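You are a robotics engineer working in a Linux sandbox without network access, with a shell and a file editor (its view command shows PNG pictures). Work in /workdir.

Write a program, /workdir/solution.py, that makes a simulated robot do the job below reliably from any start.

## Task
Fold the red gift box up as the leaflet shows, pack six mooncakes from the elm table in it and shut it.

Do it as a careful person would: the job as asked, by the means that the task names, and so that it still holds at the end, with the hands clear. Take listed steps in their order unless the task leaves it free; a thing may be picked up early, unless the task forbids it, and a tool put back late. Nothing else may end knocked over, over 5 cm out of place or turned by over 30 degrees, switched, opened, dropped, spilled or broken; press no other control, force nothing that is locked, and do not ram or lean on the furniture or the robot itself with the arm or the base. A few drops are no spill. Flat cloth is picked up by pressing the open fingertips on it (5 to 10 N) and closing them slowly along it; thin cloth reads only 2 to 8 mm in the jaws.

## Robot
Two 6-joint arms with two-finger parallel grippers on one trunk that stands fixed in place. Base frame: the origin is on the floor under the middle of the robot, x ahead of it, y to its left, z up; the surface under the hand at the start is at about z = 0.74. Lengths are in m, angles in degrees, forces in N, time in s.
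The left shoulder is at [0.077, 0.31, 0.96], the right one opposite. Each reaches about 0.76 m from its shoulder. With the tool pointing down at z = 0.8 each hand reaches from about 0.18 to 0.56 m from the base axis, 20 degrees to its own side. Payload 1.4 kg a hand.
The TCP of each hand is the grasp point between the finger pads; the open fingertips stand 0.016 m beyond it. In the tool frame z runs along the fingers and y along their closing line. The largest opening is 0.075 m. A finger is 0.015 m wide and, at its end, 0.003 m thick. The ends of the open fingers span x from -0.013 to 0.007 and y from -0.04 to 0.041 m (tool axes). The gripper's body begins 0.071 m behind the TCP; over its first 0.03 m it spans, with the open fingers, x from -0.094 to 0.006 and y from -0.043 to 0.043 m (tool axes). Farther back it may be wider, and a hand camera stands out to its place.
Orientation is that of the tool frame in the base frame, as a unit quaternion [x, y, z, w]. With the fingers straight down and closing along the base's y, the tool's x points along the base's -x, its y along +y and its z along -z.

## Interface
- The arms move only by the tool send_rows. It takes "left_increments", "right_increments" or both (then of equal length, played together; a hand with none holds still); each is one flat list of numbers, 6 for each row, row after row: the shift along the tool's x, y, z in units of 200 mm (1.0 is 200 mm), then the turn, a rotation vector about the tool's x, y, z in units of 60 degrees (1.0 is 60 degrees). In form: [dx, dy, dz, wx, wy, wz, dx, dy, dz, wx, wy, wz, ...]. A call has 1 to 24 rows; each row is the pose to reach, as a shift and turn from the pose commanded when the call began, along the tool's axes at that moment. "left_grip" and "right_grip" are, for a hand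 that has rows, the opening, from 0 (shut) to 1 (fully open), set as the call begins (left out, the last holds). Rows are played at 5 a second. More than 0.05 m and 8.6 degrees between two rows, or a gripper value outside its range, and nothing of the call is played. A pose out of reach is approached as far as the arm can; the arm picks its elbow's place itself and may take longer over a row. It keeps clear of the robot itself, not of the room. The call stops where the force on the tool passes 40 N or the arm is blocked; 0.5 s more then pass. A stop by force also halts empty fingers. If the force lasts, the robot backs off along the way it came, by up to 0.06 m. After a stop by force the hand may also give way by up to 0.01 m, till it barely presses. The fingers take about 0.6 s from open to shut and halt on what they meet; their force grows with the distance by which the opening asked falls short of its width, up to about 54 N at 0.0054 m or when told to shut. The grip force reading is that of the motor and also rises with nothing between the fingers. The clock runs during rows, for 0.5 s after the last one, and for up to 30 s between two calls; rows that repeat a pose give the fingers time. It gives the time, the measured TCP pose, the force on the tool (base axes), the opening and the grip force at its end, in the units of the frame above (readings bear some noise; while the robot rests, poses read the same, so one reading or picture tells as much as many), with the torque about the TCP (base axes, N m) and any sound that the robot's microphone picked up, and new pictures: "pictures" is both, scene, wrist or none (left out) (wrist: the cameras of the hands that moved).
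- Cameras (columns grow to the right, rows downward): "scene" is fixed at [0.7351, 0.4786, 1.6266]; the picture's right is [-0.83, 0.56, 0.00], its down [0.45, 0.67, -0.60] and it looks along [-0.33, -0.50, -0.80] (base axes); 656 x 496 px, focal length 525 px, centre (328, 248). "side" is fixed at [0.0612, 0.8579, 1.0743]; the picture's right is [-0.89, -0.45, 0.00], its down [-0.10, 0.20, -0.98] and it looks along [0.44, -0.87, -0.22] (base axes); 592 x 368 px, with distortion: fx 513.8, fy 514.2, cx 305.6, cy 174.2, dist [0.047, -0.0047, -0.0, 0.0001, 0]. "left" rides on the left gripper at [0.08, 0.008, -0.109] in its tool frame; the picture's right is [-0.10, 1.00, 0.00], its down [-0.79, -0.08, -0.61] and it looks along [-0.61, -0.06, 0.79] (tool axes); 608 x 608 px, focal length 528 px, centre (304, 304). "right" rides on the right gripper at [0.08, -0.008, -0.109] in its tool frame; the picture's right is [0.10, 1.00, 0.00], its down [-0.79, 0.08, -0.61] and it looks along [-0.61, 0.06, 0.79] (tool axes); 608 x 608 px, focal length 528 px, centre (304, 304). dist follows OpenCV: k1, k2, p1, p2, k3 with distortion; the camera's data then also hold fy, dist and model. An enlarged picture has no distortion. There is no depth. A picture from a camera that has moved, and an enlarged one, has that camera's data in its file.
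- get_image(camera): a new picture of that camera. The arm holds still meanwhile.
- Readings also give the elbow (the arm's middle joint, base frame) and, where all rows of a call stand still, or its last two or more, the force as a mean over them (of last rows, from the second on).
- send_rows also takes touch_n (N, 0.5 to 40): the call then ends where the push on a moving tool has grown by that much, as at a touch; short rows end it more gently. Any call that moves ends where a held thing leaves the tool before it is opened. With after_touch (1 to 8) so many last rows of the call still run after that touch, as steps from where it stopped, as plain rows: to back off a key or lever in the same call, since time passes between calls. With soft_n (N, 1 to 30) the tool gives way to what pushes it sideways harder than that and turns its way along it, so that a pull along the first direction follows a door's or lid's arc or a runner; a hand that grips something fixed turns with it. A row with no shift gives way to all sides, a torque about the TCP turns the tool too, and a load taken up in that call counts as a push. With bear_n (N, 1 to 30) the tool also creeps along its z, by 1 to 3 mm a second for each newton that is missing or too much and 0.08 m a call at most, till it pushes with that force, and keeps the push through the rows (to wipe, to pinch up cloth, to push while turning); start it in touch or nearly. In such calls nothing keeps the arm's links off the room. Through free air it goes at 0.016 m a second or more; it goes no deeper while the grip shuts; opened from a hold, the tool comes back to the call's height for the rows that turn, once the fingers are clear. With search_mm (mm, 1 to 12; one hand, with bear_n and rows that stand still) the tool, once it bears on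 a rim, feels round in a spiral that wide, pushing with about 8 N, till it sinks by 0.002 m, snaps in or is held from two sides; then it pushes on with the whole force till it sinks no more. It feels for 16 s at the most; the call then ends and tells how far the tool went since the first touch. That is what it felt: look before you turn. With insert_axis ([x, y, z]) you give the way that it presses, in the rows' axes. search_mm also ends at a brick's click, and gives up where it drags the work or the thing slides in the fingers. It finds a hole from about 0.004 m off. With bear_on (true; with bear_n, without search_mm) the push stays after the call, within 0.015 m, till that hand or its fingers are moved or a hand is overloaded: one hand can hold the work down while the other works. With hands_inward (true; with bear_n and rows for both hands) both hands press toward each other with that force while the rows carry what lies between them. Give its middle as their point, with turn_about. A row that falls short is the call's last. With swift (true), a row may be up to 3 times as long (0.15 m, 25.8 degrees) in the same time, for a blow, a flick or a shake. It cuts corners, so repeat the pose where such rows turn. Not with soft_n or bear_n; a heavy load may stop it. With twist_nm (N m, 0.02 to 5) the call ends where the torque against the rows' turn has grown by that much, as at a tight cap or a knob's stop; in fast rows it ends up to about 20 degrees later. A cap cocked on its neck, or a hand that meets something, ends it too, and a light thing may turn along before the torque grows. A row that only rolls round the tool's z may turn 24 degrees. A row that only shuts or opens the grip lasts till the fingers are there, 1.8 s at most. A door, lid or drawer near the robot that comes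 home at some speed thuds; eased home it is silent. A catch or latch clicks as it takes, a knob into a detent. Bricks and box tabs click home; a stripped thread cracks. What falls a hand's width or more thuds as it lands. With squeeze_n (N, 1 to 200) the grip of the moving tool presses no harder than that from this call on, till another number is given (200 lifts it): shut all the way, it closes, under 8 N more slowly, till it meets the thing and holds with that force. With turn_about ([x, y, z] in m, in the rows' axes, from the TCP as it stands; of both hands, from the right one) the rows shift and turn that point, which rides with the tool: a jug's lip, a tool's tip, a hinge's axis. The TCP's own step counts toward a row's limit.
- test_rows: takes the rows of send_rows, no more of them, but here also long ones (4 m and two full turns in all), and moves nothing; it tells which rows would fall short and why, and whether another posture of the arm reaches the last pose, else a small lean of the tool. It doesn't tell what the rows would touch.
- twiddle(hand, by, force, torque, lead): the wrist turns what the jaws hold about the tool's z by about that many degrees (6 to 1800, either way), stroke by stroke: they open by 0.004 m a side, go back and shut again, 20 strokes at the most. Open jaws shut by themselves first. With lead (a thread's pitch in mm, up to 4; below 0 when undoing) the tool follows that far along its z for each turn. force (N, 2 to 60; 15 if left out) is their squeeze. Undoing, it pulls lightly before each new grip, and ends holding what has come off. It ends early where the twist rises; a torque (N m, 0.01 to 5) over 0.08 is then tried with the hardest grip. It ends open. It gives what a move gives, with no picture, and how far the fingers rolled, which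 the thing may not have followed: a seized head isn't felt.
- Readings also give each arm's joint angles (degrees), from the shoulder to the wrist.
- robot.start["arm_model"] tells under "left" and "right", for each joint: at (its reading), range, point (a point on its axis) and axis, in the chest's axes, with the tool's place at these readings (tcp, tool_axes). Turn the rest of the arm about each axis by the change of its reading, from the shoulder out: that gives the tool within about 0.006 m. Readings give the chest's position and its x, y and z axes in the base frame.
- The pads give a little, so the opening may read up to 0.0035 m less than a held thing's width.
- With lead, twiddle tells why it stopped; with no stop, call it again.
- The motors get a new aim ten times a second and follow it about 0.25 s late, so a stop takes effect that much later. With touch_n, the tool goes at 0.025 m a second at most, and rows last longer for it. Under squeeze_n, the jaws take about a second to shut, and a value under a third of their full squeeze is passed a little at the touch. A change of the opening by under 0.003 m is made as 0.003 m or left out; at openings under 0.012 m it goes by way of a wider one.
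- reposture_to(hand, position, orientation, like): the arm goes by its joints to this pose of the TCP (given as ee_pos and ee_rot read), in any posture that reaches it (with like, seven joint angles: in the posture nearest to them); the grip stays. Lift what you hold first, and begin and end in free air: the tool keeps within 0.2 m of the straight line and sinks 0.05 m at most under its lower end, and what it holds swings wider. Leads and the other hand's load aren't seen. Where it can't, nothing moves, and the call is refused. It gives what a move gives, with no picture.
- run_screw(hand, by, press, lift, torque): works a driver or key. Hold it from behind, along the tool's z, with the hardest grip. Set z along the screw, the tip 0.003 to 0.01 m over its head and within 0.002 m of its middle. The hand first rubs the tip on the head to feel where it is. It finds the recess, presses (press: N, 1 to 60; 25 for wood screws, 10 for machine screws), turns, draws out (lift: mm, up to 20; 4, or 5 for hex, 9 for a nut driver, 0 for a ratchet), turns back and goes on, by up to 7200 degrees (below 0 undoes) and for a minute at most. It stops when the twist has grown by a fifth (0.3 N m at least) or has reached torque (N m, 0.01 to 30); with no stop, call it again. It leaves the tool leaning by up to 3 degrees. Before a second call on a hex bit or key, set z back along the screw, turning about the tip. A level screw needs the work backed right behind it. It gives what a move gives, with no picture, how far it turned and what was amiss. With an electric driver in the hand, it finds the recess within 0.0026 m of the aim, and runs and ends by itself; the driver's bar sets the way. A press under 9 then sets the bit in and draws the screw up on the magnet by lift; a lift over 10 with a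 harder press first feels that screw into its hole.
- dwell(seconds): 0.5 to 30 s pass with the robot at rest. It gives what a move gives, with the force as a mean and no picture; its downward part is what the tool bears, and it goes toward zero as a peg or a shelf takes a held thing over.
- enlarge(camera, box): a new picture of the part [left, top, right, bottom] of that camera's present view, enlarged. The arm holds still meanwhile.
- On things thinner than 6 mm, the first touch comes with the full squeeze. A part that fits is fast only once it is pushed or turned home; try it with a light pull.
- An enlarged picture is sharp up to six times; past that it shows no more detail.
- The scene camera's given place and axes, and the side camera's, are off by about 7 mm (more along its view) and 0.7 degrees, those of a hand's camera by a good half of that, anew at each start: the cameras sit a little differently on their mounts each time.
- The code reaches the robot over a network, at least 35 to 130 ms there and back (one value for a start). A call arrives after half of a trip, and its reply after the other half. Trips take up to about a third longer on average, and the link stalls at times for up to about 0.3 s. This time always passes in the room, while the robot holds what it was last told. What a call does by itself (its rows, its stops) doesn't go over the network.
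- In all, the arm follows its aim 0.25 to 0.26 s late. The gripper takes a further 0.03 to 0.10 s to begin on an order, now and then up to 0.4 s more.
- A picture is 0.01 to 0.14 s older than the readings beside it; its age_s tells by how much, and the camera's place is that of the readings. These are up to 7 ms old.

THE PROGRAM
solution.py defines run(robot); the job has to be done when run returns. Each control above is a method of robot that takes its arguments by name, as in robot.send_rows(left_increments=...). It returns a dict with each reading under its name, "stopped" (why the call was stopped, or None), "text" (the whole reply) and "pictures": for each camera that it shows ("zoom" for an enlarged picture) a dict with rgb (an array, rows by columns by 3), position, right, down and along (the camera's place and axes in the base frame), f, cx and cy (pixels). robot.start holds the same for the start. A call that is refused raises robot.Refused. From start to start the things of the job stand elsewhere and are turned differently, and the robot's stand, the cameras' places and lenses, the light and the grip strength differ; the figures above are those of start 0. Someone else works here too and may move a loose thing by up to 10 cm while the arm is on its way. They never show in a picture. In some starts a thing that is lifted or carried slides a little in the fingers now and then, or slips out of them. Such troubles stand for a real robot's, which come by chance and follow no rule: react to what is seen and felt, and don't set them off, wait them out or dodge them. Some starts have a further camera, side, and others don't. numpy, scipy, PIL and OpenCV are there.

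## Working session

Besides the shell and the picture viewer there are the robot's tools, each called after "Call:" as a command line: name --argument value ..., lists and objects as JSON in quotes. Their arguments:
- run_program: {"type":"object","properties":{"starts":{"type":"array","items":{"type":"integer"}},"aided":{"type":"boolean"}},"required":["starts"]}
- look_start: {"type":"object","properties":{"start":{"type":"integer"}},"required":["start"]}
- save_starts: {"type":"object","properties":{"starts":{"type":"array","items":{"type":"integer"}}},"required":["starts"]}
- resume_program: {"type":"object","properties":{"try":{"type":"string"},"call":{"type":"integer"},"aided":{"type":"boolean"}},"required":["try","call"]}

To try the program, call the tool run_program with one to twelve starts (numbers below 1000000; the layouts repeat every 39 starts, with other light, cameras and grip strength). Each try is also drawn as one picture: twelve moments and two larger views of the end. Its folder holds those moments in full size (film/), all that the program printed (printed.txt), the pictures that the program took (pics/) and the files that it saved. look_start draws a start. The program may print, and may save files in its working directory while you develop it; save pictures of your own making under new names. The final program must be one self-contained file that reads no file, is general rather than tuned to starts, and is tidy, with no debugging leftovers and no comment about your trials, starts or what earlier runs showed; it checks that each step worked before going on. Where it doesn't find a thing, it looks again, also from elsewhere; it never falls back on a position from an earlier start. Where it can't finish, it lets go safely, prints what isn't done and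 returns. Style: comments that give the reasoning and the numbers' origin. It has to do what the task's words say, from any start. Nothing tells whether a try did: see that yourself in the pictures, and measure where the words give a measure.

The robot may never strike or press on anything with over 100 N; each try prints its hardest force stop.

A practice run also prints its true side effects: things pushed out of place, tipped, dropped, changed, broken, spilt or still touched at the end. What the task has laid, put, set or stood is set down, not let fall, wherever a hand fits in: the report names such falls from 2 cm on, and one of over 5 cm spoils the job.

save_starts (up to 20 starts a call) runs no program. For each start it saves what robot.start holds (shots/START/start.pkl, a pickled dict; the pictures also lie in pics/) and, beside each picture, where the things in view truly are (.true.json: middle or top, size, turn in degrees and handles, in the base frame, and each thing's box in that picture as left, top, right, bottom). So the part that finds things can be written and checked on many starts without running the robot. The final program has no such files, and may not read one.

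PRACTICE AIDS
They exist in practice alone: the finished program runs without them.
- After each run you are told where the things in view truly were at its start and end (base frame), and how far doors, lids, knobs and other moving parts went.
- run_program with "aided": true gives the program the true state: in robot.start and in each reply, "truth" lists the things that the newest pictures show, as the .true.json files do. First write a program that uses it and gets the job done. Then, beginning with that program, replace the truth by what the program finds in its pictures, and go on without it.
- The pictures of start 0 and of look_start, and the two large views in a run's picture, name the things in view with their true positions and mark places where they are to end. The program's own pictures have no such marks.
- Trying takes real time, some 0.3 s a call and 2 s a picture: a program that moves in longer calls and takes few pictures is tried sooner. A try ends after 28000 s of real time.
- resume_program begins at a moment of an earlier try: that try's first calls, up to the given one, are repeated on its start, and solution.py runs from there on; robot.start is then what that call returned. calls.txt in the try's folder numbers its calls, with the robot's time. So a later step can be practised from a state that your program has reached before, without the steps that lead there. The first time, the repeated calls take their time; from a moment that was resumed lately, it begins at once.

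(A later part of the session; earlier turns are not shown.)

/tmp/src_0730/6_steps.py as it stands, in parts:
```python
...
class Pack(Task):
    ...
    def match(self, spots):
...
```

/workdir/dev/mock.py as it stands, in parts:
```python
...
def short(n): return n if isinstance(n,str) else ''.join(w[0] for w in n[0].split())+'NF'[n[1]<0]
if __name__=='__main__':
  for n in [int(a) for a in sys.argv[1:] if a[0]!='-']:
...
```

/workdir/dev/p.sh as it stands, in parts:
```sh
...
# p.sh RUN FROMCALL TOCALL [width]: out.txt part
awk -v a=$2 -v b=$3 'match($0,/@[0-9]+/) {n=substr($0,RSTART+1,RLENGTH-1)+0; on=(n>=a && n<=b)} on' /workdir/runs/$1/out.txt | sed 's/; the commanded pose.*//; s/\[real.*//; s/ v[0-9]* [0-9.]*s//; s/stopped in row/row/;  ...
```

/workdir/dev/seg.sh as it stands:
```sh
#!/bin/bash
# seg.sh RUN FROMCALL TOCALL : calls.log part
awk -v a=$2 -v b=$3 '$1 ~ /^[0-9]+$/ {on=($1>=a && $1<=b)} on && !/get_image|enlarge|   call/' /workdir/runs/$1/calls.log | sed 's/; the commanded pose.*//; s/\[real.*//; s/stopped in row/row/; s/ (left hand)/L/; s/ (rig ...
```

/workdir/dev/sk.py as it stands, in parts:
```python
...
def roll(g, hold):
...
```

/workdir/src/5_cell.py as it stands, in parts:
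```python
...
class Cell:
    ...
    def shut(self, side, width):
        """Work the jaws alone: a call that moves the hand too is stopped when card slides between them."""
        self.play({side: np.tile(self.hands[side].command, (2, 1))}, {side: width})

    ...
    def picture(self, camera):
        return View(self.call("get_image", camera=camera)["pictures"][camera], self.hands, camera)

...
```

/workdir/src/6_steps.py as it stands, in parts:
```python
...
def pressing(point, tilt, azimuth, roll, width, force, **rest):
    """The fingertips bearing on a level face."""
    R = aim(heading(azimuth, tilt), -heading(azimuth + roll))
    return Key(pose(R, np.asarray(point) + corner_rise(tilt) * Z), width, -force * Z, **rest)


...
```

```bash
cd /workdir; for s in 112 80 87; do echo "=== $s"; grep -n "CreaseRim" runs/098_start$s/out.txt | head -1 | cut -d: -f1 | xargs -I{} awk 'NR>={}-1' runs/098_start$s/out.txt | sed 's/stopped in row/row/; s/; the commanded pose.*//; s/\[real.*//' | cut -c1-190 | head -24; done
```

```text
=== 112
  look@178 t=334 v3 0.7s B(0.394,0.033,173) sN86 sF88 feN87 feF86 beN87 beF86 | err(6,1,-0.1)   cakes 5+0
CreaseRim@178 0.89 left (12, -0.018, 30, -1) (0.04, 30, 300, 0)  
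  TROUBLE@191 the left jaws don't hold what they should in ['do:1876', 'take_edge:1603', 'pinch:1214']
  look@199 t=365 v3 0.7s B(0.393,0.031,173) sN86 sF88 feN87 feF86 beN87 beF86 | err(7,2,-0.0)   cakes 5+0
CreaseRim@199 0.89 left (20, -0.018, 30, -1) (0.04, 0, 180, 0)  
  look@228 t=422 v3 1.4s B(0.399,0.029,173) fr22 ri57 in6 sN86 sF88 feN87 feF87 beN87 beF86 | err(7,3,0.2) in+9 ri-8  cakes 5+0
RollFront@228 0.84 left (20, -1) (0.058, 42, 270, 0)  
   call 246 row 2 (left hand): the held thing left the tool
   call 253 row 2 (left hand): the held thing left the tool
   call 260 row 2 (left hand): the held thing left the tool
  look@269 t=483 v3 1.5s B(0.400,0.027,173) fr52 ri55 in62 sN86 sF88 feN87 feF87 beN86 beF86 | err(6,3,-0.1) in-52 feN+11 ri+43 fr+9 feF+5 VISION FAIL cakes 5+0
RollFront@269 0.84 left (20, -1) (0.058, 42, 270, 0)  
   call 290 row 1 (left hand): the held thing left the tool
   call 294 row 1 (right hand): the force on the tool passed its limit at 40 N (the readings are from after the  
  TROUBLE@294 row 1 (right hand): the force on the tool passed its limit at 40 N (the readings are from after the stop)
  look@302 t=530 v3 1.4s B(0.381,0.036,173) fr52 ri56 in62 sN86 sF88 feN87 feF87 beN86 beF86 | err(6,2,-0.5) in-53 ri+44 feN+11 fr+9 VISION FAIL cakes 5+0
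RollFront@302 0.64 left (20, -1) (0.058, 42, 270, 0)  
   call 324 row 4 (left hand): the held thing left the tool
   call 330 row 1 (left hand): the held thing left the tool
  look@342 t=590 v3 1.5s B(0.381,0.035,173) fr52 ri57 in62 sN86 sF88 feN87 feF87 beN86 beF86 | err(5,2,-0.8) in-52 ri+43 fr+8 feF+5 VISION FAIL cakes 5+0
RollFront@342 0.64 left (20, -1) (0.058, 42, 270, 0)  
   call 366 row 1 (right hand): the force on the tool passed its limit at 40 N (the readings are from after the  
  TROUBLE@366 row 1 (right hand): the force on the tool passed its limit at 40 N (the readings are from after the stop)
  look@374 t=636 v3 1.4s B(0.365,0.042,174) fr52 ri56 in62 sN86 sF88 feN87 feF87 beN86 beF86 | err(5,1,-0.6) in-54 ri+44 fr+9 feF+5 VISION FAIL cakes 5+0
=== 80
  look@155 t=325 v3 0.7s B(0.391,0.029,172) sN86 sF87 feN87 feF86 beN86 beF86 | err(13,-1,-0.2)   cakes 6+0
CreaseRim@155 0.65 left (12, -0.018, 30, -1) (0.04, 30, 300, 0)  
  look@184 t=381 v3 1.4s B(0.390,0.026,171) fr26 ri55 in6 sN86 sF87 feN87 feF87 beN86 beF86 | err(14,0,0.1) in+4  cakes 6+0
Carry@184 1.04 left (('side', 1), 0, 0, 1)  -> (0.42,0.00,172) 
  look@195 t=398 v3 0.6s B(0.420,-0.001,172) fr26 ri55 in6 sN86 sF87 feN87 feF87 beN86 beF86 | err(13,0,0.5) in+8 ri-7  cakes 6+0
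RollFront@195 0.64 left (35, -1) (0.058, 42, 270, 0)  
   call 213 row 2 (left hand): the held thing left the tool
   call 220 row 2 (left hand): the held thing left the tool
   call 227 row 2 (left hand): the held thing left the tool
  look@236 t=460 v3 1.5s B(0.424,-0.006,171) fr76 ri56 in62 sN88 sF87 feN87 feF90 beN86 beF86 | err(13,-0,0.2) feN+10 ri+41 in-49 STALE? fr=59 VISION FAIL cakes 6+0
RollFront@236 0.64 left (35, -1) (0.058, 42, 270, 0)  
   call 251 row 1 (left hand): the held thing left the tool
   call 261 row 4 (left hand): the held thing left the tool
   call 264 row 2 (left hand): the held thing left the tool
   call 271 row 1 (left hand): the held thing left the tool
   call 278 row 2 (left hand): the held thing left the tool
  look@287 t=534 v3 1.3s B(0.426,-0.006,170) fr75 ri55 in62 sN86 sF87 feN86 feF90 beN86 beF86 | err(14,0,0.5) ri+32 in-36 STALE? fr=55 VISION FAIL cakes 6+0
RollFront@287 0.65 left (35, -1) (0.058, 42, 270, 0)  
  look@325 t=592 v3 1.6s B(0.426,-0.011,171) fr72 ri55 in65 sN88 sF87 feN87 feF90 beN86 beF86 | err(13,-1,-0.2) feN+7 ri+42 STALE? in=11 VISION FAIL cakes 6+0
RollFront@325 0.63 left (35, -1) (0.058, 42, 270, 0)  
   call 349 row 2 (right hand): the force on the tool passed its limit at 40 N (the readings are from after the  
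  TROUBLE@349 row 2 (right hand): the force on the tool passed its limit at 40 N (the readings are from after the stop)
  look@357 t=639 v3 2.3s B(0.388,-0.010,170) fr88 ri54 in62 sN88 sF87 feN87 feF89 beN86 beF86 | err(12,-0,-0.5) feN-14 ri+60 in-53 STALE? fr=45 VISION FAIL cakes 6+0
RollFront@357 0.43 left (35, -1) (0.058, 42, 270, 0)  
=== 87
  look@197 t=373 v3 0.7s B(0.421,0.027,170) sN81 sF88 feN86 feF86 beN87 beF85 | err(11,4,-0.2)   cakes 6+0
CreaseRim@197 0.98 left (12, -0.018, 30, -1) (0.04, 0, 180, 0)  
  look@226 t=426 v3 1.4s B(0.421,0.022,170) fr18 ri9 in57 sN81 sF88 feN86 feF87 beN87 beF85 | err(10,3,-0.8) in-39 STALE? ri=53 VISION FAIL cakes 6+0
RollFront@226 0.69 left (0, -1) (0.058, 42, 270, 0)  
   call 238 row 2 (left hand): the held thing left the tool
  look@291 t=506 v3 1.5s B(0.417,0.019,169) fr87 ri8 in78 sN86 sF88 feN87 feF89 beN87 beF85 | err(10,4,-0.2) feN+5 in-29 ri+30 STALE? fr=51 VISION FAIL cakes 6+0
RollFront@291 0.74 left (0, -1) (0.058, 42, 270, 0)  
   call 306 row 2 (left hand): the held thing left the tool
   call 311 row 3 (left hand): the held thing left the tool
  look@355 t=587 v3 1.5s B(0.414,0.018,167) fr87 ri7 in82 sN86 sF88 feN87 feF89 beN86 beF85 | err(10,4,-0.6) in-31 ri+32 STALE? fr=51 VISION FAIL cakes 6+0
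RollFront@355 0.74 left (0, -1) (0.058, 42, 270, 0)  
   call 373 row 2 (left hand): the held thing left the tool
  look@418 t=671 v3 1.6s B(0.409,0.016,166) fr86 ri5 in82 sN86 sF88 feN87 feF89 beN86 beF85 | err(10,4,-0.7) in-31 STALE? ri=38 fr=50 VISION FAIL cakes 6+0
RollFront@418 0.74 left (0, -1) (0.058, 42, 270, 0)  
   call 433 row 2 (left hand): the held thing left the tool
   call 437 row 2 (left hand): the held thing left the tool
   call 441 row 2 (left hand): the held thing left the tool
  look@483 t=753 v3 1.4s B(0.408,0.012,166) fr88 ri8 in83 sN86 sF88 feN87 feF89 beN86 beF85 | err(11,4,-1.1) in-34 STALE? ri=42 fr=50 VISION FAIL cakes 6+0
RollFront@483 0.85 left (35, -1) (0.058, 42, 270, 0)  
   call 501 row 2 (left hand): the held thing left the tool
   call 502 row 3 (left hand): the held thing left the tool
  look@547 t=833 v3 2.5s B(0.378,0.021,165) fr84 ri4 in83 sN90 sF88 feN87 feF89 beN86 beF75 | err(12,4,-0.5) in-6 ri+9 STALE? fr=50 VISION FAIL cakes 6+0
END
[sim 833 calls 547 real 1317 cpu 37 rss 433]
```

```bash
cd /workdir; dev/seg.sh 098_start112 228 269 150 | sed 's/stopped in row/row/; s/the held thing.*/SLIP/'; echo; dev/seg.sh 098_start112 286 295 150| sed 's/stopped in row/row/; s/the held thing.*/SLIP/'
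```

```text
## look@228 t=422 v3 1.4s B(0.399,0.029,173) fr22 ri57 in6 sN86 sF88 feN87 feF87 beN87 beF86 | err(7,3,0.2) in+9 ri-8 cakes 5+0
## RollFront@228 0.84 left (20, -1) (0.058, 42, 270, 0) 
229 426 l[11] [-1 -147 86] w45 F[-0 -0 -0] r[11] [3 58 77] w60 F[-0 0 -0] B(-7,-3,-0) 
## glance ('right',) err(7,3,0.3) in+9 ri-8 (np.float64(52.111815561634955), np.float64(54.13834728363852))
231 430 r[17] [-1 57 3] w60 F[-2 -1 15] B(-8,-4,-0) 
## glance ('left',) err(8,2,0.2) in+9 ri-7 (np.float64(64.93406377567224), np.float64(67.22829210298042))
233 432 l[5] [-0 -129 29] w45 F[-2 -1 -3] B(-8,-2,-0) fr28 
234 437 l[19] [-1 -63 48] w45 F[-0 -5 0] B(-8,-1,-0) fr88 feN89 feF89 
235 438 l[6] [-2 -57 44] w45 F[0 -6 2] B(-7,-1,-0) ri63 fr91 feN93 
236 439 l[2] [-2 -57 44] w45 F[-1 -5 3] B(-7,-1,-0) 
237 440 l[2] [-2 -58 43] w42 F[0 -5 1] B(-7,-1,-0) ri65 
238 442 l[6] [-2 -55 37] w42 F[-0 -4 4] B(-7,-1,-0) ri80 in9 
239 443 l[2] [-2 -55 37] w42 F[-1 -4 3] B(-7,-1,-0) 
240 444 l[2] [-2 -56 36] w38 F[-1 -3 3] B(-7,-1,-0) ri83 
241 446 l[5] [-2 -54 32] w38 F[2 -5 5] B(-7,-1,-0) ri92 in12 
242 447 l[2] [-1 -54 33] w38 F[0 -4 4] B(-7,-1,-0) 
243 448 l[2] [-1 -55 32] w35 F[-0 -5 4] B(-7,-1,-0) ri95 
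244 450 l[4] [-2 -55 28] w34 F[1 -5 8] B(-7,-1,-0) ri98 in19 
245 451 l[4] [-1 -55 22] w34 F[0 -5 8] B(-7,-1,-0) in27 feN92 
246 452 l[2] [-5 -58 25] w32 F[-0 -1 3] B(-9,-1,-0) in29 row 2L: slip
247 454 l[3] [-3 -56 21] w32 F[-1 -5 10] r[3] [-2 62 2] w60 F[-2 -3 15] B(-9,-1,-0) in31 feN90 
248 455 l[4] [0 -56 4] w32 F[-0 -4 7] B(-9,-1,-0) in46 
249 456 l[3] [-0 -56 4] w32 F[2 -6 6] B(-9,-1,-0) 
250 457 l[2] [-0 -56 4] w32 F[-1 -4 6] B(-9,-1,-0) 
251 459 l[4] [-1 -57 5] w32 F[-2 -1 2] B(-9,-1,-0) 
252 460 l[2] [-1 -57 5] w32 F[-0 -1 2] B(-9,-1,-0) 
253 461 l[2] [-2 -62 7] w24 F[-0 -0 1] B(-9,-1,-0) in61 fr88 ri97 row 2L: slip
254 462 l[3] [-0 -60 5] w24 F[-1 -2 1] r[3] [-2 62 3] w60 F[-0 -3 12] B(-9,1,-0) 
255 464 l[3] [-0 -61 5] w24 F[0 0 1] B(-9,1,-0) 
256 465 l[2] [-0 -61 5] w24 F[-1 1 0] B(-9,1,-0) 
257 466 l[2] [-0 -62 5] w20 F[-2 0 1] B(-9,1,-0) in78 ri85 
258 468 l[3] [-1 -65 5] w20 F[-1 2 0] B(-9,1,-0) 
259 468 l[2] [-1 -65 5] w20 F[-1 2 0] B(-9,1,-0) 
260 470 l[2] [-2 -69 6] w13 F[1 -0 -0] B(-9,1,-0) in108 ri70 row 2L: slip
261 471 l[3] [0 -70 6] w13 F[-0 -0 -1] r[3] [-1 62 3] w60 F[-2 -2 14] B(-9,1,-0) 
262 475 dwell {'seconds': 3} fr90 ri70 in108 feN90 feF90 beN86 beF86
263 476 l[3] [2 -71 6] w26 F[0 -0 -1] B(-9,1,-0) 
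264 478 l[3] [17 -72 53] w26 F[2 -0 0] B(-9,1,-0) 
265 480 r[9] [4 64 66] w60 F[-3 -2 -0] B(-9,1,-0) in62 ri55 fr52 feN87 feF87 
266 483 l[10] [95 -139 239] w75 F[-1 0 -1] r[10] [105 293 244] w75 F[-1 -0 0] B(-9,1,-0) 
## look@269 t=483 v3 1.5s B(0.400,0.027,173) fr52 ri55 in62 sN86 sF88 feN87 feF87 beN86 beF86 | err(6,3,-0.1) in-52 feN+11 ri+43 fr+9 feF+5 VISION FAI
## RollFront@269 0.84 left (20, -1) (0.058, 42, 270, 0) 

286 512 l[2] [6 -57 16] w34 F[1 -3 2] B(-7,-0,-0) 
287 513 l[2] [6 -57 15] w32 F[-0 -3 4] B(-7,-0,-0) in76 
288 515 l[4] [6 -57 4] w32 F[0 -4 3] B(-7,-0,-0) 
289 516 l[2] [6 -57 4] w32 F[1 -4 4] B(-7,-0,-0) 
290 517 l[2] [5 -61 6] w29 F[-1 -0 -0] B(-7,-1,-0) in80 ri70 row 1L: slip
291 519 l[4] [6 -59 5] w29 F[2 -5 4] r[4] [1 62 2] w60 F[-2 -1 15] B(-7,-0,-0) 
292 521 l[4] [5 -59 5] w30 F[1 -2 2] B(-7,-0,-0) 
293 522 l[2] [5 -59 5] w30 F[-0 -2 2] B(-7,-0,-0) 
294 522 l[2] [5 -63 6] w24 F[1 -0 -0] B(-7,-0,-0) in86 ri72 row 1R: the force on the tool passed its limit at 40 N (the readings are from after the st
## TROUBLE@294 row 1R: the force on the tool passed its limit at 40 N (the readings are from after the stop)
295 524 r[3] [-3 58 7] w68 F[0 0 1] B(-7,-0,-0) 
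```

```bash
cd /workdir; for s in 79 82 83 84 88 89 91; do echo "=== $s"; awk '/^CreaseRim/{p=1} /^LiftLid/{p=0} p' runs/098_start$s/out.txt | sed 's/stopped in row/row/; s/; the commanded pose.*//; s/\[real.*//; s/the held thing.*/SLIP/; s/ v[0-9] .*s B/ B/; s/beN.*|/|/; s/cakes.*//; s/the force on the tool.*/40N/' | grep -v "SLIP\|TROUBLE" | cut -c1-150 | head -24; done
```

```text
=== 79
CreaseRim@188 0.63 left (12, 0.018, 30, -1) (0.04, 30, 300, 0)  
  look@217 t=419 B(0.428,0.032,172) fr23 ri60 in4 sN86 sF88 feN87 feF87 | err(2,-2,0.4) in+17 ri-12 VISION FAIL 
RollFront@217 0.72 left (35, -1) (0.058, 42, 270, 0)  
   call 246 row 1 (right hand): 40N
  look@254 t=470 B(0.395,0.044,171) fr87 ri62 in31 sN86 sF88 feN88 feF89 | err(3,-1,0.1) feN-6 in+91 ri+12 STALE? fr=63 feF=64 VISION FAIL 
RollFront@254 0.61 left (20, -1) (0.058, 42, 270, 0)  
  look@295 t=531 B(0.395,0.043,171) fr90 ri70 in107 sN86 sF89 feN90 feF90 | err(3,-1,-0.1) feN-8  
LockFront@295 1.04 left (0, -1, 0)   
   call 308   click, click
  look@314 t=561 B(0.395,0.043,171) fr89 ri90 in89 sN89 sF90 feN90 feF90 | err(3,-1,0.3) ri-10  
=== 82
CreaseRim@153 0.81 left (12, 0.018, 30, -1) (0.04, 30, 270, 0)  
  look@182 t=370 B(0.373,0.003,190) fr24 ri60 in3 sN85 sF88 feN87 feF86 | err(8,2,-0.4)   
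RollFront@182 0.46 left (0, -1) (0.058, 42, 270, 0)  
  look@223 t=427 B(0.372,0.002,189) fr90 ri70 in106 sN85 sF88 feN90 feF90 | err(9,2,-0.8)   
LockFront@223 1.05 left (0, -1, 0)   
   call 230   click, click
  look@237 t=449 B(0.372,0.001,189) fr89 ri81 in98 sN88 sF89 feN90 feF90 | err(9,2,-0.1)   
=== 83
CreaseRim@172 0.79 left (12, 0.018, 30, -1) (0.04, 30, 300, 0)  
  look@201 t=407 B(0.425,0.021,169) fr17 ri62 in3 sN83 sF88 feN87 feF87 | err(2,4,-0.5) in+27 ri-22 VISION FAIL 
RollFront@201 0.85 left (35, -1) (0.058, 42, 270, 0)  
  look@248 t=476 B(0.430,0.016,168) fr89 ri81 in98 sN88 sF88 feN90 feF90 | err(3,5,-0.9)   
=== 84
CreaseRim@165 0.90 left (12, 0.018, 30, -1) (0.04, 30, 300, 0)  
  look@194 t=372 B(0.404,-0.008,171) fr18 ri62 in3 sN84 sF89 feN87 feF87 | err(-1,-1,-0.8) in-8 ri+7  
RollFront@194 0.82 left (35, -1) (0.058, 42, 270, 0)  
   call 220 row 1 (right hand): 40N
  look@228 t=424 B(0.391,-0.003,182) fr52 ri63 in39 sN84 sF89 feN87 feF88 | err(-1,-0,-0.1) ri+12 feN-5 in+79 fr+25 VISION FAIL 
LockFront@228 1.04 left (0, -1, 0)   
  look@236 t=434 B(0.391,-0.003,182) fr52 ri63 in39 sN85 sF89 feN87 feF88 | err(-1,-0,-0.1) ri+12 in+78 feN-10 fr+25 VISION FAIL 
LockFront@236 1.00 left (0, -1, 0.05)   
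  look@257 t=473 B(0.393,-0.007,182) fr16 ri62 in39 sN86 sF89 feN87 feF88 | err(-1,-30,-0.4) beN-85 in+75 ri+16 STALE? fr=77 beF=0 VISION FAIL 
LockFront@257 0.94 left (20, -1, 0)   
  look@278 t=509 B(0.390,-0.023,182) fr13 ri54 in39 sN86 sF89 feN86 feF87 | err(-1,-31,-0.7) beN-86 in+74 ri+24 STALE? fr=59 beF=-0 VISION FAIL 
Carry@278 1.04 left (('side', 1), 0, 0, 1)  -> (0.45,0.03,148) 
  look@289 t=532 B(0.437,0.003,148) fr14 ri54 in39 sN86 sF89 feN86 feF87 | err(-0,1,-0.5) in-24 STALE? beN=1 ri=74 beF=2 VISION FAIL 
beN@289 0.58 left (147, 0, 1, 0) (0.22, 30, 0, 180)  
  look@303 t=553 B(0.437,0.003,148) fr14 ri54 in39 sN86 sF89 feN86 feF87 | err(-1,0,-0.6)  STALE? in=26 ri=68 VISION FAIL 
RollFront@303 0.51 left (35, -1) (0.058, 42, 300, 0)  
  look@344 t=619 B(0.435,-0.000,149) fr89 ri81 in98 sN88 sF88 feN90 feF90 | err(-0,0,-0.0)   
Carry@344 0.98 left ('front', 0, 20, -1)  -> (0.42,0.00,172) 
  look@355 t=634 B(0.424,-0.000,172) fr89 ri81 in98 sN88 sF88 feN90 feF90 | err(-1,0,-0.1)   
=== 88
CreaseRim@195 0.82 left (12, 0.018, 30, -1) (0.04, 30, 300, 0)  
  look@224 t=444 B(0.432,0.012,170) fr17 ri61 in6 sN79 sF88 feN87 feF87 | err(3,1,-0.4) in+23 ri-21 VISION FAIL 
RollFront@224 0.85 left (35, -1) (0.058, 42, 270, 0)  
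   call 247 row 3 (left hand): the arm was blocked (hand on something outside)
  look@255 t=490 B(0.425,0.004,171) fr52 ri61 in14 sN79 sF88 feN87 feF90 | err(4,-1,-0.9) in+103 ri+9 VISION FAIL 
RollFront@255 0.64 left (0, -1) (0.058, 42, 270, 0)  
  look@298 t=553 B(0.423,0.006,171) fr89 ri71 in105 sN88 sF88 feN90 feF90 | err(4,1,-0.4)   
LockFront@298 1.03 left (0, -1, 0)   
  look@319 t=587 B(0.423,0.007,170) fr89 ri71 in105 sN88 sF89 feN90 feF90 | err(5,2,-0.8)   
LockFront@319 0.99 left (0, -1, 0.05)   
   call 326   click, click
  look@333 t=610 B(0.422,0.006,170) fr89 ri80 in99 sN88 sF89 feN90 feF90 | err(4,2,-1.0)   
=== 89
CreaseRim@154 0.86 left (12, 0.018, 30, -1) (0.04, 30, 300, 0)  
  look@183 t=373 B(0.429,0.020,170) fr24 ri55 in7 sN82 sF88 feN86 feF87 | err(5,4,-0.1) in-7 ri+4  
RollFront@183 0.60 left (0, -1) (0.058, 42, 270, 0)  
  look@228 t=437 B(0.428,0.017,169) fr89 ri71 in105 sN88 sF88 feN90 feF90 | err(6,5,-0.6)   
LockFront@228 1.03 left (0, -1, 0)   
   call 235   click, click
  look@242 t=461 B(0.428,0.018,169) fr89 ri80 in99 sN88 sF89 feN90 feF90 | err(6,5,-0.5)   
=== 91
CreaseRim@174 0.86 left (12, 0.018, 30, -1) (0.04, 30, 270, 0)  
  look@203 t=399 B(0.397,0.033,190) fr18 ri59 in6 sN78 sF88 feN86 feF87 | err(9,-1,0.2)   
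Carry@203 1.05 left (('side', 1), 0, 0, 1)  -> (0.42,0.06,172) 
  look@214 t=415 B(0.420,0.059,172) fr18 ri59 in6 sN86 sF88 feN86 feF87 | err(9,2,-0.0)   
RollFront@214 0.69 left (35, -1) (0.058, 42, 270, 0)  
   call 250 row 2 (right hand): 40N
   call 251   click, click
  look@258 t=475 B(0.426,0.054,172) fr89 ri81 in98 sN88 sF88 feN90 feF90 | err(10,2,-0.5)   
```

```bash
cd /workdir; cat > /tmp/seg.py <<'EOF'
# seg.py RUN TASKREGEX nth from to : lines of a task, compact
import sys,re
def seg(run,task,nth=0,lo=0,hi=99,width=130):
    L=open('/workdir/runs/%s/calls.log'%run).read().split('\n')
    idx=[i for i,l in enumerate(L) if re.match('## +'+task+'@',l)]
    if len(idx)<=nth: return
    i=idx[nth]; out=[]; print(run[-3:],L[i][3:].split('[real')[0])
    for l in L[i+1:]:
        if re.match('## +look',l): out.append(re.sub(r' t=.*\) (fr)',r' \1',l)[3:]); break
        if l.startswith('##') or 'get_image' in l or 'enlarge' in l: continue
        l=re.sub(r'stopped in row (\d+) \((.)\w+ hand\): the (held|force|arm).*',r'STOP\1\2 \3',l)
        l=re.sub(r'\.(?=[ \]])','',l); l=re.sub(r'\[ +','[',l); l=re.sub(r' +',' ',l); l=re.sub(r'^(\d+) \d+ ',r'\1 ',l).replace('-0 ','0 ').replace('-0]','0]').replace("{'seconds': ","").replace('-0,','0,').replace('-0)','0)')
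        l=re.sub(r'([lr])\[\d+\] ',r'\1',l)
        out.append(l)
    for l in out[lo:hi]: print('  ',l[:width])
if __name__=='__main__':
    a=sys.argv; 
    for run in a[1].split(','): seg(run if '_' in run else a[1].split('_')[0]+'_start'+run,a[2],*map(int,a[3:]))
EOF
cp /tmp/seg.py dev/seg.py; python3 dev/seg.py 098_start87,80,82,84 CreaseRim 0 9 20; python3 dev/seg.py 098_start112 CreaseRim 0 1 12
```

```text
t87 CreaseRim@197 0.98 left (12, -0.018, 30, -1) (0.04, 0, 180, 0)  
   209 l[19 -94 59] w19 F[-1 -3 3] B(-9,-3,0) in8 ri9 
   210 l[19 -94 58] w2 F[-1 -1 1] B(-9,-3,0) in5 ri7 fr65 
   211 l[20 -93 58] w2 F[-2 -1 2] B(-9,-3,0) in13 ri12 
   212 r[1 42 68] w60 F[1 2 0] B(-9,-2,0) fr63 
   213 r[108 303 240] w75 F[-1 0 1] B(-9,-2,1) 
   214 l[25 -77 43] w2 F[-1 -2 6] B(-13,21,4) in55 ri23 fr37 
   215 l[30 -55 17] w2 F[1 -2 5] B(-9,52,4 t2) in105 ri18 fr1 
   216 l[29 -61 17] w2 F[-1 -1 4] B(-6,50,3 t2) ri16 
   217 l[28 -76 23] w2 F[-2 3 2] B(0,38,0 t2) in99 fr6 
   218 l[20 -88 24] w2 F[0 0 2] B(-8,24,0) in96 fr10 
   219 dwell 9} fr10 ri15 in96 sN81 sF88 feN86 feF87 beN87 beF85
t80 CreaseRim@155 0.65 left (12, -0.018, 30, -1) (0.04, 30, 300, 0)  
   167 l[22 -92 59] w19 F[-1 -2 0] B(-14,1,0) in7 fr59 
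   168 l[22 -94 58] w2 F[0 -1 0] B(-14,1,0) in6 ri7 fr65 
   169 l[23 -92 58] w2 F[-2 0 2] B(-14,1,0) in12 ri11 
   170 r[0 41 70] w60 F[0 0 -1] B(-14,1,0) 
   171 r[86 294 238] w75 F[0 0 1] B(-14,1,0) 
   172 l[25 -78 50] w2 F[-1 -3 7] B(-16,14,1) in18 ri48 fr50 
   173 l[28 -53 19] w2 F[-1 -2 5] B(-17,48,4 t12) in16 ri106 fr13 
   174 l[28 -57 22] w2 F[-2 3 3] B(-14,47,2 t10) in14 
   175 l[25 -71 30] w2 F[1 2 2] B(-10,38,-1 t1) ri93 
   176 l[21 -85 28] w2 F[0 0 4] B(-11,24,-2) ri97 
   177 dwell 9} fr13 ri97 in12 sN86 sF87 feN87 feF87 beN86
t82 CreaseRim@153 0.81 left (12, 0.018, 30, -1) (0.04, 30, 270, 0)  
   165 l[-16 -90 61] w19 F[-1 -3 2] B(-9,-1,0) ri8 fr62 
   166 l[-16 -93 59] w2 F[-1 -2 0] B(-9,0,0) in4 ri6 fr68 
   167 l[-16 -93 58] w2 F[1 -1 0] B(-9,0,0) in12 ri11 
   168 r[-1 39 72] w60 F[0 0 -1] B(-9,0,0) fr65 
   169 r[150 233 239] w75 F[-1 0 1] B(-8,0,0) 
   170 l[-11 -82 44] w2 F[0 -4 6] B(-12,17,3) in14 ri66 fr38 
   171 l[-11 -54 17] w2 F[0 -3 7] B(-17,50,5 t12) in11 fr12 ri114 
   172 l[-11 -56 18] w2 F[-2 1 6] B(-14,49,4 t12) 
   173 l[-13 -69 26] w2 F[-1 2 3] B(-9,41,1 t1) in9 ri100 fr9 
   174 l[-15 -82 26] w2 F[0 2 4] B(-10,27,1 t1) ri103 
   175 dwell 9} fr9 ri103 in8 sN85 sF88 feN87 feF86 beF85
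t84 CreaseRim@165 0.90 left (12, 0.018, 30, -1) (0.04, 30, 300, 0)  
   177 l[-12 -90 57] w19 F[0 -2 1] B(2,3,0) fr60 
   178 l[-13 -91 56] w2 F[0 -2 0] B(2,3,0) in4 ri6 fr67 
   179 l[-12 -92 56] w2 F[0 0 3] B(1,4,0) in11 ri11 
   180 r[1 42 73] w60 F[-2 -2 -1] B(1,4,1) fr66 
   181 r[100 267 239] w75 F[-1 0 0] B(1,4,1) 
   182 l[-3 -78 39] w2 F[0 -2 6] B(4,28,3) in14 ri70 fr31 
   183 l[0 -62 17] w2 F[1 -3 6] B(4,45,4 t1) in11 fr1 ri115 
   184 l[-1 -66 17] w2 F[-1 1 4] B(7,43,2 t1) 
   185 l[-4 -73 21] w2 F[-1 2 2] B(10,39,0 t1) in9 ri106 fr3 
   186 l[-9 -85 22] w2 F[1 0 3] B(8,26,-2 t1) fr7 
   187 dwell 9} fr7 ri106 in9 sN84 sF89 feN87 feF87 beF86
112 CreaseRim@178 0.89 left (12, -0.018, 30, -1) (0.04, 30, 300, 0)  
   181 r[0 42 1] w60 F[0 -2 20] B(-7,-2,0) 
   183 l[21 -139 4] w70 F[3 1 6] B(-7,-1,0) 
   184 l[21 -125 6] w70 F[-1 -5 4] B(-7,-1,0) 
   185 l[20 -127 20] w61 F[-1 -3 -2] B(-7,0,0) in3 ri3 fr7 
   186 l[16 -106 37] w60 F[0 0 0] B(-7,0,0) ri1 fr0 in1 
   187 l[10 -109 42] w45 F[1 1 -2] B(-7,0,0) 
   188 l[16 -98 69] w30 F[0 0 0] B(-7,0,0) 
   189 l[29 -87 78] w19 F[2 -1 -1] B(-7,0,0) 
   190 l[27 -81 60] w19 F[0 1 0] B(-7,0,0) 
   191 l[23 -88 59] w0 F[0 0 0] B(-7,0,0) 
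   192 l[23 -88 59] w24 F[0 -1 0] B(-7,0,0) 
```

```bash
cd /workdir
f() { sed 's/stopped in row/row/; s/; the commanded pose.*//; s/\[real.*//; s/the held thing.*/SLIP/; s/ v[0-9] .*s B/ B/; s/ fr[0-9]* ri[0-9]* in[0-9]*//; s/ sN.*feF[0-9]*//; s/the force on the tool.*/40N/' | grep -v "SLIP" | cut -c1-170; }; echo == 83; awk '/^LiftLid/{p=1} p' runs/098_start83/out.txt | f | grep -v "^c[1-6]@\|cakes [1-5]+[1-5]"; echo == 91;  awk '/^LiftLid/{p=1} p' runs/098_start91/out.txt | f; echo == 112; head -8 runs/098_start112/out.txt | f; grep -n "get_image\|##" runs/098_start112/calls.log | sed -n 12,32p | cut -c1-60 | tr '\n' ';'
```

```text
== 83
LiftLid@248 0.68 right (14, 0, -30, 1) (0.02, 30, 60, 0)  
  look@271 t=520 B(0.430,0.015,169) ba33 li13 fl5 beN87 beF87 | err(4,5,-1.0) fl-5  cakes 6+0
Carry@271 1.02 left ('front', 0, 0, -1)  -> (0.42,0.06,156) 
  look@282 t=538 B(0.420,0.058,156) ba33 li13 fl5 beN87 beF87 | err(3,4,-0.5) fl-4  cakes 6+0
wF@282 0.43 right (65, 1, 0, 0) (0, -1, 0)  
  look@300 t=575 B(0.421,0.062,156) ba33 li13 fl5 beN87 beF87 wF86 | err(3,4,-0.7)   cakes 6+0
Carry@300 1.03 left ('front', 0, 0, -1)  -> (0.42,0.06,164) 
  look@311 t=592 B(0.421,0.058,163) ba33 li12 fl5 beN87 beF87 wF86 | err(2,4,-0.5) fl-6  cakes 6+0
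wN@311 0.59 right (45, -1, 50, 0) (0, -1, 0)  
  look@329 t=627 B(0.420,0.057,163) ba33 li13 fl5 beN87 beF87 wN86 wF86 | err(2,4,-0.1)   cakes 6+0
Carry@329 1.03 left ('front', 0, 0, -1)  -> (0.42,0.06,172) 
  look@340 t=642 B(0.421,0.058,171) ba33 li12 fl5 beN87 beF87 wN85 wF86 | err(3,4,-0.9) li+5  cakes 6+0
flap@340 0.82 right (10, 0, -20, 1) (0, -1, 0)  
  look@358 t=677 B(0.421,0.059,171) ba33 li12 fl70 beN87 beF87 wN85 wF86 | err(2,3,-0.1)  STALE? ba=12 VISION FAIL cakes 6+0
MoveCake@426 1.04 right (40, 180) (40, 225) [ 670. -322.]->[ 548. -320.] 
  look@452 t=861 B(0.421,0.060,171) ba12 li12 fl70 beN87 beF87 wN85 wF86 | err(2,3,-0.1)   cakes 0+6
Carry@452 0.98 left ('front', 0, 20, -1)  -> (0.45,0.06,156) 
  look@463 t=878 B(0.450,0.063,156) ba12 li12 fl70 beN87 beF87 wN85 wF86 | err(3,4,0.2)   cakes 0+6
ShutLid@463 0.61 left (35, -1) (55, 0, 1)  
  look@488 t=932 B(0.451,0.068,156) ba79 li50 fl70 beN89 beF89 wN86 wF86 | err(2,3,-0.6)  STALE? ba=53 VISION FAIL cakes 0+6
ShutLid@488 0.66 left (35, -1) (55, 20, 1)  
  look@517 t=993 B(0.450,0.080,157) ba77 li50 fl70 beN89 beF89 wN86 wF86 | err(2,3,-0.1)  STALE? ba=52 VISION FAIL cakes 0+6
ShutLid@517 0.66 left (35, -1) (45, 20, 1)  
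  look@549 t=1057 B(0.451,0.130,158) ba67 li50 fl80 beN87 beF96 wN86 wF86 | err(2,3,-0.1) ri-13 in+13 STALE? ba=52 VISION FAIL cakes 0+6
ShutLid@549 0.64 left (35, -1) (45, 20, 1)  
  look@573 t=1110 B(0.452,0.136,158) ba79 li50 fl79 beN87 beF89 wN86 wF87 | err(2,3,-0.7) ri-14 in+14 STALE? ba=51 VISION FAIL cakes 0+6
ShutLid@573 0.63 left (35, -1) (45, 20, 1)  
  look@597 t=1163 B(0.476,0.213,157) ba5 li13 fl79 beN87 beF87 wN84 wF79 | err(3,2,-0.0) ri-15 in+15 VISION FAIL cakes 0+6
  look@601 t=1170 B(0.475,0.213,157) ba5 li13 fl79 beN87 beF87 wN84 wF79 | err(3,3,-0.1) ri-15 in+15 VISION FAIL cakes 0+6
END
[sim 1170 calls 601 real 1745 cpu 77 rss 432]
== 91
LiftLid@258 0.54 right (14, 0.04, -30, 1) (0.02, 30, 60, 0)  
  look@281 t=516 B(0.427,0.052,172) ba32 li15 fl5 beN87 beF87 | err(11,3,-0.7) fl-9  cakes 6+0
Carry@281 1.04 left ('front', 0, 0, -1)  -> (0.39,0.09,140) 
  look@292 t=533 B(0.392,0.095,141) ba32 li15 fl5 beN87 beF87 | err(9,7,-0.7)   cakes 6+0
wF@292 0.58 right (45, 1, 0, 0) (0, -1, 0)  
  look@310 t=568 B(0.392,0.096,141) ba32 li14 fl5 beN87 beF87 wF86 | err(9,7,0.1)  STALE? wF=-8 VISION FAIL cakes 6+0
wF@310 0.58 right (45, 1, 0, 0) (0, -1, 0)  
  TROUBLE@317 the right jaws don't hold what they should in ['do:1811', 'pinch:1214', 'check_grip:1219']
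  look@325 t=588 B(0.393,0.099,141) ba32 li14 fl5 beN87 beF87 wF86 | err(9,7,-0.3) fl-5 STALE? wF=-9 VISION FAIL cakes 6+0
wF@325 0.66 right (45, 1, 0, -10) (20, -1, 0)  
  TROUBLE@332 the right jaws don't hold what they should in ['do:1811', 'pinch:1214', 'check_grip:1219']
  look@340 t=608 B(0.395,0.102,141) ba32 li14 fl5 beN87 beF87 wF86 | err(10,7,-0.3)  STALE? wF=-8 VISION FAIL cakes 6+0
wF@340 0.61 right (45, 1, 0, 10) (35, -1, 0)  
  TROUBLE@347 the right jaws don't hold what they should in ['do:1811', 'pinch:1214', 'check_grip:1219']
  look@355 t=628 B(0.395,0.102,141) ba32 li14 fl5 beN87 beF87 wF86 | err(10,6,-0.1)  STALE? wF=-7 VISION FAIL cakes 6+0
wF@355 0.54 right (45, 1, 25, 0) (0, -1, 0.04)  
  TROUBLE@362 the right jaws don't hold what they should in ['do:1811', 'pinch:1214', 'check_grip:1219']
  look@370 t=646 B(0.397,0.105,141) ba32 li14 fl5 beN87 beF87 wF86 | err(9,7,-0.1)  STALE? wF=-8 VISION FAIL cakes 6+0
END
[sim 646 calls 370 real 936 cpu 44 rss 433]
== 112
  calibrate@20 t=33 v11 5.9s B(0.396,0.067,191)  | err(5,-0,-0.6)   cakes 4+0
RaiseSides@26 0.90 right ((30, 30), 74, 0.03, 30, -1) (-0.045, 5, 330, -90)  
  look@53 t=96 B(0.401,0.070,191) sN52 sF30 | err(5,1,0.1)   cakes 5+0
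sN@59 0.89 left (-0.045, -35, 1)   
  look@72 t=130 B(0.399,0.069,190) sN86 sF27 feN-8 beN-9 | err(5,0,-0.5)   cakes 5+0
sF@78 0.98 left (-0.045, 0, -1)   
  look@97 t=168 B(0.403,0.070,189)-13 beN-9 beF-13 | err(5,1,-0.6)   cakes 5+0
beN@103 0.86 right (147, 0, 1, 34) (-0.135, 0, 150, 0)  
24:23 39 get_image {'camera': 'scene'} ;26:25 42 get_image {'camera': 'left'} ;27:26 42 get_image {'camera': 'scene'} ;28:## RaiseSides@26 0.90 right ((30, 30), 74, 0.03, 30, -1) ;30:28 46 get_image {'camera': 'left'} ;31:## glance ('left',) err(6,-1,-0.6)   (np.float64(59.58837;33:30 49 get_image {'camera': 'right'} ;34:## glance ('right',) err(5,-1,-0.7)   (np.float64(40.2258;56:52 96 get_image {'camera': 'left'} ;57:53 96 get_image {'camera': 'right'} ;58:##   look@53 t=96 v3 0.7s B(0.401,0.070,191) sN52 sF30 | ;60:55 100 get_image {'camera': 'right'} ;61:56 100 get_image {'camera': 'scene'} ;63:58 103 get_image {'camera': 'left'} ;64:59 103 get_image {'camera': 'scene'} ;65:## sN@59 0.89 left (-0.045, -35, 1)   [real 126 cpu 12];67:61 107 get_image {'camera': 'left'} ;68:## glance ('left',) err(6,1,0.0)   (np.float64(46.3259848;78:71 130 get_image {'camera': 'left'} ;79:72 130 get_image {'camera': 'right'} ;80:##   look@72 t=130 v3 0.7s B(0.399,0.069,190) sN86 sF27 f;
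```

```bash
cd /workdir; cat dev/replay.py; cat /tmp/ck.py; sed -n 318,392p src/4_sight.py; ls runs/098_start112/rec | head -8; ls runs/098_start112/pics | head -30 | tr '\n' ' '
```

```text
exec(open('/workdir/dev/base.py').read())
def sn(n): return n if isinstance(n,str) else ''.join(w[0] for w in n[0].split())+'NF'[n[1]<0]
AB={n:(n[:2] if isinstance(n,str) else sn(n)) for n in CREASES}
def fs(f): return ' '.join('%s%.0f'%(AB[n],f[n]) for n in CREASES if abs(f.get(n,0))>1.5)
def load(path):
    d=pickle.load(open(path,'rb')); start=d['start']; chest=pose(np.transpose(start["chest axes"]),start["chest position"])
    ch={s:Chain(start['arm_model'][s],chest) for s in SIDES}; views=[]
    for r in d['views']:
        hands={s:Hand(s,ch[s],start) for s in SIDES}
        for s in SIDES: vars(hands[s]).update(r['hands'][s])
        v=View(dict(r['picture'],rgb=cv2.imdecode(r['png'],1)),hands,r['name']); v.raw=r; views.append(v)
    def belief(k):
        b=Belief(); b.x,b.P=(a.copy() for a in d[k]); return b
    room=Room(); vars(room).update(d['room'])
    return d,views,belief('before'),belief('after'),room
def draw(b,v,scale=1,room=None,crop=False):
    img=cv2.resize(v.rgb[...,::-1],None,fx=scale,fy=scale); cam=b.camera(v)[0]
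    m=cv2.resize(v.free,None,fx=scale,fy=scale,interpolation=cv2.INTER_NEAREST)==0; img[m]=(img[m]*.7+np.array([60,0,0])).astype(np.uint8)
    _,pts,tg,shown=card_edges(cam[:3,3],b.motions(),slice(None))
    val,w=v.agreement(apply(inverse(cam),pts),tg@cam[:3,:3],.003)
    for p,s,a,ww in zip(v.project(cam,pts),shown,val,w):
        if s and ww>0 and abs(p).max()<2000: cv2.circle(img,tuple(((p+.5)*scale-.5).round().astype(int).tolist()),2,(0,255,0) if a>.4 else (255,255,0),-1)
    if room:
        for c in room.all_cakes(b.box):
            p=v.project(cam,c)
            if abs(p).max()<2000: cv2.drawMarker(img,tuple((p*scale).astype(int).tolist()),(255,0,255),cv2.MARKER_CROSS,14,2)
    return img
def sheet(imgs,name,cols=3,size=600):
    imgs=[cv2.resize(i,None,fx=size/max(i.shape[:2]),fy=size/max(i.shape[:2]),interpolation=cv2.INTER_AREA) for i in imgs]
    imgs=[np.pad(i,((0,size-i.shape[0]),(0,size-i.shape[1]),(0,0))) for i in imgs]; imgs+=[0*imgs[0]]*(-len(imgs)%cols)
    cv2.imwrite('/workdir/view/'+name,np.vstack([np.hstack(imgs[k:k+cols]) for k in range(0,len(imgs),cols)]))
def find(run,n): return glob.glob('/workdir/runs/%s/rec/%04d_*'%(run,int(n)))[0]
if __name__=='__main__':
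    imgs=[]
    for n in sys.argv[2:]:
        d,views,b0,b1,room=load(find(sys.argv[1],n)); print(n,d['task'],'before',fs(b0.folds),'\n after',fs(b1.folds),'\n truth',fs(views[-1].raw['truth']['now']))
        for v in views:
            x=b1.x.copy(),b1.P.copy(); b1.admit(v); b1.x,b1.P=x
            imgs.append(draw(b1,v,1,room))
    sheet(imgs,'a.png',min(3,len(imgs)))
import sys
_a=sys.argv; sys.argv=['x']
exec(open('/workdir/dev/replay.py').read().replace("if __name__=='__main__':","if False:"))
imgs=[]
for spec in _a[1:]:
    run,n=spec.split(':'); d,views,b0,b1,room=load(find(run,n))
    print(spec,'loose',(np.reshape(room.loose,(-1,3))[:,:2]*1000).round().tolist(),'packed',len(room.packed))
    T=np.reshape(views[0].raw['truth']['cakes'],(-1,3)); print('  true',(apply(inverse(b1.box),T)*1000).round().tolist())
    for v in views[:3]:
        x=b1.x.copy(),b1.P.copy(); b1.admit(v); b1.x,b1.P=x
        f,bare=find_cakes(b1,v); print('  ',v.raw['name'],(apply(inverse(b1.box),np.reshape(f,(-1,3)))[:,:2]*1000).round().tolist(),'bare spots',[k for k,s in enumerate(SPOTS) if bare[cell_of(apply(b1.box,s))]])
        imgs.append(draw(b1,v,1,room))
sheet(imgs,'a.png',3,480)
                a, b = over[:, :-1], over[:, 1:]
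                offsets = steps[:, :-1] + np.diff(steps) * a / np.maximum(a - b, 1e-6)
                offsets = np.where((a > 0) & (b <= 0) & free[:, :-1] & free[:, 1:], offsets, np.inf)
                offset = offsets[np.arange(len(use)), abs(offsets).argmin(1)]
                use, offset = use[np.isfinite(offset)], offset[np.isfinite(offset)]
                matches.append((view, flat[use], RIM_PANEL[use], normals[use],
                                pixels[use] + offset[:, None] * normals[use], scale[use]))

            def measure():
                rows = []
                for view, flat, panels, normals, found, scale in matches:
                    pixels, J = self.slopes(view, flat, panels, normals)
                    r = ((pixels - found) * normals).sum(1)
                    # Neighbouring points err alike, so each counts for little; far-off ones for less.
                    noise = (1 + 0.4 * reach * scale) * np.sqrt(1 + (r / (0.3 + 0.3 * reach * scale)) ** 2)
                    rows.append(np.column_stack([r, J]) / noise[:, None])
                rows = np.vstack(rows)
                return rows[:, 0], rows[:, 1:]

            P = self.solve(measure, prior, 3)
        self.P = P

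    def support(self, views, tolerance=0.003):
        """For each panel, the number of its edge points that are seen and that should be."""
        seen, due = np.zeros((2, len(NAMES)))
        for view in views:
            camera = self.camera(view)[0]
            _, points, tangents, shown = card_edges(camera[:3, 3], self.motions(), slice(None))
            value, weight = view.agreement(apply(inverse(camera), points), tangents @ camera[:3, :3], tolerance)
            seen += np.bincount(RIM_PANEL, shown * weight * value, len(NAMES))
            due += np.bincount(RIM_PANEL, shown * weight, len(NAMES))
        return seen, due

    def seek_box(self, views, way, angle, count):
        """The best pose for the box as it is folded, up to so far from the expected one."""
        sets = []
        for view in views:
            camera = self.camera(view)[0]
            _, points, tangents, shown = card_edges(camera[:3, 3], self.motions(), slice(None, None, 2))
            sets.append((view, inverse(camera), apply(inverse(self.box), points[shown]), tangents[shown] @ self.box[:3, :3]))
        guess = np.array([*self.box[:2, 3], yaw_of(self.box)])

        def score(tries, tolerance):
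            total = -0.02 * length((tries - guess) / [0.001, 0.001, 0.4]) * (way < 0.05)
            for (view, back, points, tangents), part in itertools.product(sets, range(0, len(tries), 1000)):
                T = back @ on_table(*tries[part:part + 1000].T)
                value, weight = view.agreement(spread(T, points), tangents @ T[:, :3, :3].swapaxes(1, 2),
                                               tolerance * np.clip(way / 0.06, 0.7, 1.7))
                total[part:part + 1000] += ((value - 0.25) * weight).sum(1)
            return total

        return on_table(*hunt(score, guess, guess, [way, way, angle], count))

    def discover(self, views):
        """Find the flat blank, in whichever picture shows it best and however it is turned."""
        finds = []
        for view, yaw in itertools.product(views, (180, 240, 120, 0, 60, 300)):
            self.box = on_table(0.45, 0.0, yaw)
            self.box = self.seek_box([view], 0.2, 32, 3000)
            seen, due = (n.sum() for n in self.support([view], 0.006))
            finds.append((seen / (due + 40), self.box))
            if finds[-1][0] > 0.7:
                break
        share, self.box = max(finds, key=lambda find: find[0])
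        return share

    def seek_folds(self, views, group):
        """The best angles for a group of creases; it takes some evidence to leave the expected ones."""
        which = [CREASES.index(name) for name in group]
        pick = np.flatnonzero(CARRIES[which].any(0)[RIM_PANEL])[::2 if len(which) > 1 else 1]
        angles, cameras = np.degrees(self["folds"]), [self.camera(view)[0] for view in views]
        price = 2 if max(map(self.doubt.get, group)) == self.TOUCHED else 10

        def score(tries, tolerance):
            shapes = np.tile(angles, (len(tries), 1))
0020_calibrate.pkl
0028_glance.pkl
0030_glance.pkl
0053_look.pkl
0061_glance.pkl
0072_look.pkl
0080_glance.pkl
0097_look.pkl
000_left.json 000_left.png 000_right.json 000_right.png 000_scene.json 000_scene.png 000_side.json 000_side.png 003_scene.json 003_scene.png 004_left.json 004_left.png 005_right.json 005_right.png 006_zoom.json 006_zoom.png 009_left.json 009_left.png 012_left.json 012_left.png 014_left.json 014_left.png 018_right.json 018_right.png 021_right.json 021_right.png 023_right.json 023_right.png 026_zoom.json 026_zoom.png 
```

```bash
cd /workdir; python3 dev/seg.py 098_start83 ShutLid 0 1 26 150
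```

```text
t83 ShutLid@463 0.61 left (35, -1) (55, 0, 1)  
   466 l[5 -72 30] w20 F[0 0 8] B(-3,-4,0) 
   467 r[0 225 39] w0 F[-1 0 0] B(-3,-4,0) 
   468 l[7 -69 30] w20 F[-1 -5 10] r[-5 68 53] w0 F[2 9 5] B(-3,-4,0) ba91 li26 beF91 
   469 l[6 -68 30] w20 F[0 -6 8] r[-5 66 53] w0 F[0 10 4] B(-3,-4,0) li33 beF101 
   470 dwell 4} fr90 ri82 in97 ba91 li33 feN90 feF90 beF107
   471 l[6 -71 29] w20 F[-1 -2 7] r[0 10 91] w0 F[-1 0 1] B(-3,-4,0) li53 
   472 dwell 4} fr89 ri82 in97 ba91 li53 fl70 feN90 feF90
   473 l[4 -103 50] w19 F[3 1 1] B(-1,-10,0) li51 STOP6l held
   474 l[-2 -107 142] w19 F[-2 -1 -2] r[0 11 87] w0 F[1 1 2] B(-1,-10,0) beF90 beN90 
   475 l[1 -57 140] w70 F[-1 0 1] B(-1,-10,0) 
   476 l[3 -57 77] w70 F[2 -1 2] B(-1,-10,0) li71 
   477 r[1 105 29] w0 F[1 1 2] B(-1,-10,0) 
   478 r[-1 74 31] w0 F[-1 1 1] B(-1,-10,0) 
   479 l[5 -35 72] w70 F[-2 -2 1] r[-1 74 31] w0 F[1 1 0] B(-1,-10,0) ba85 fl73 li78 
   480 l[5 -22 72] w71 F[2 -9 6] r[-1 71 31] w0 F[-1 7 -1] B(-2,-9,1) fl103 
   481 l[5 -25 62] w71 F[2 -7 4] r[-1 71 31] w0 F[0 5 0] B(-2,-9,1) li81 
   482 l[5 -27 48] w71 F[1 -7 5] r[-1 71 31] w0 F[-1 6 -1] B(-1,-9,1) li89 
   483 l[5 -32 48] w71 F[1 -1 3] r[-2 73 30] w0 F[-1 0 0] B(-1,-9,1) ba86 
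   484 l[0 -50 109] w70 F[-1 1 0] r[-1 117 88] w0 F[0 -1 -1] B(-1,-8,1) fl70 li65 ba79 
   485 l[193 -118 241] w75 F[-1 0 0] r[48 361 239] w75 F[0 0 -1] B(-1,-8,1) li50 
     look@488 fr89 ri82 in97 ba79 li50 fl70 sN89 sF89 feN90 feF90 beN89 beF89 wN86 wF86 | err(2,3,-0.6)  STALE? ba=53 VISION FAIL cakes 0+6
```

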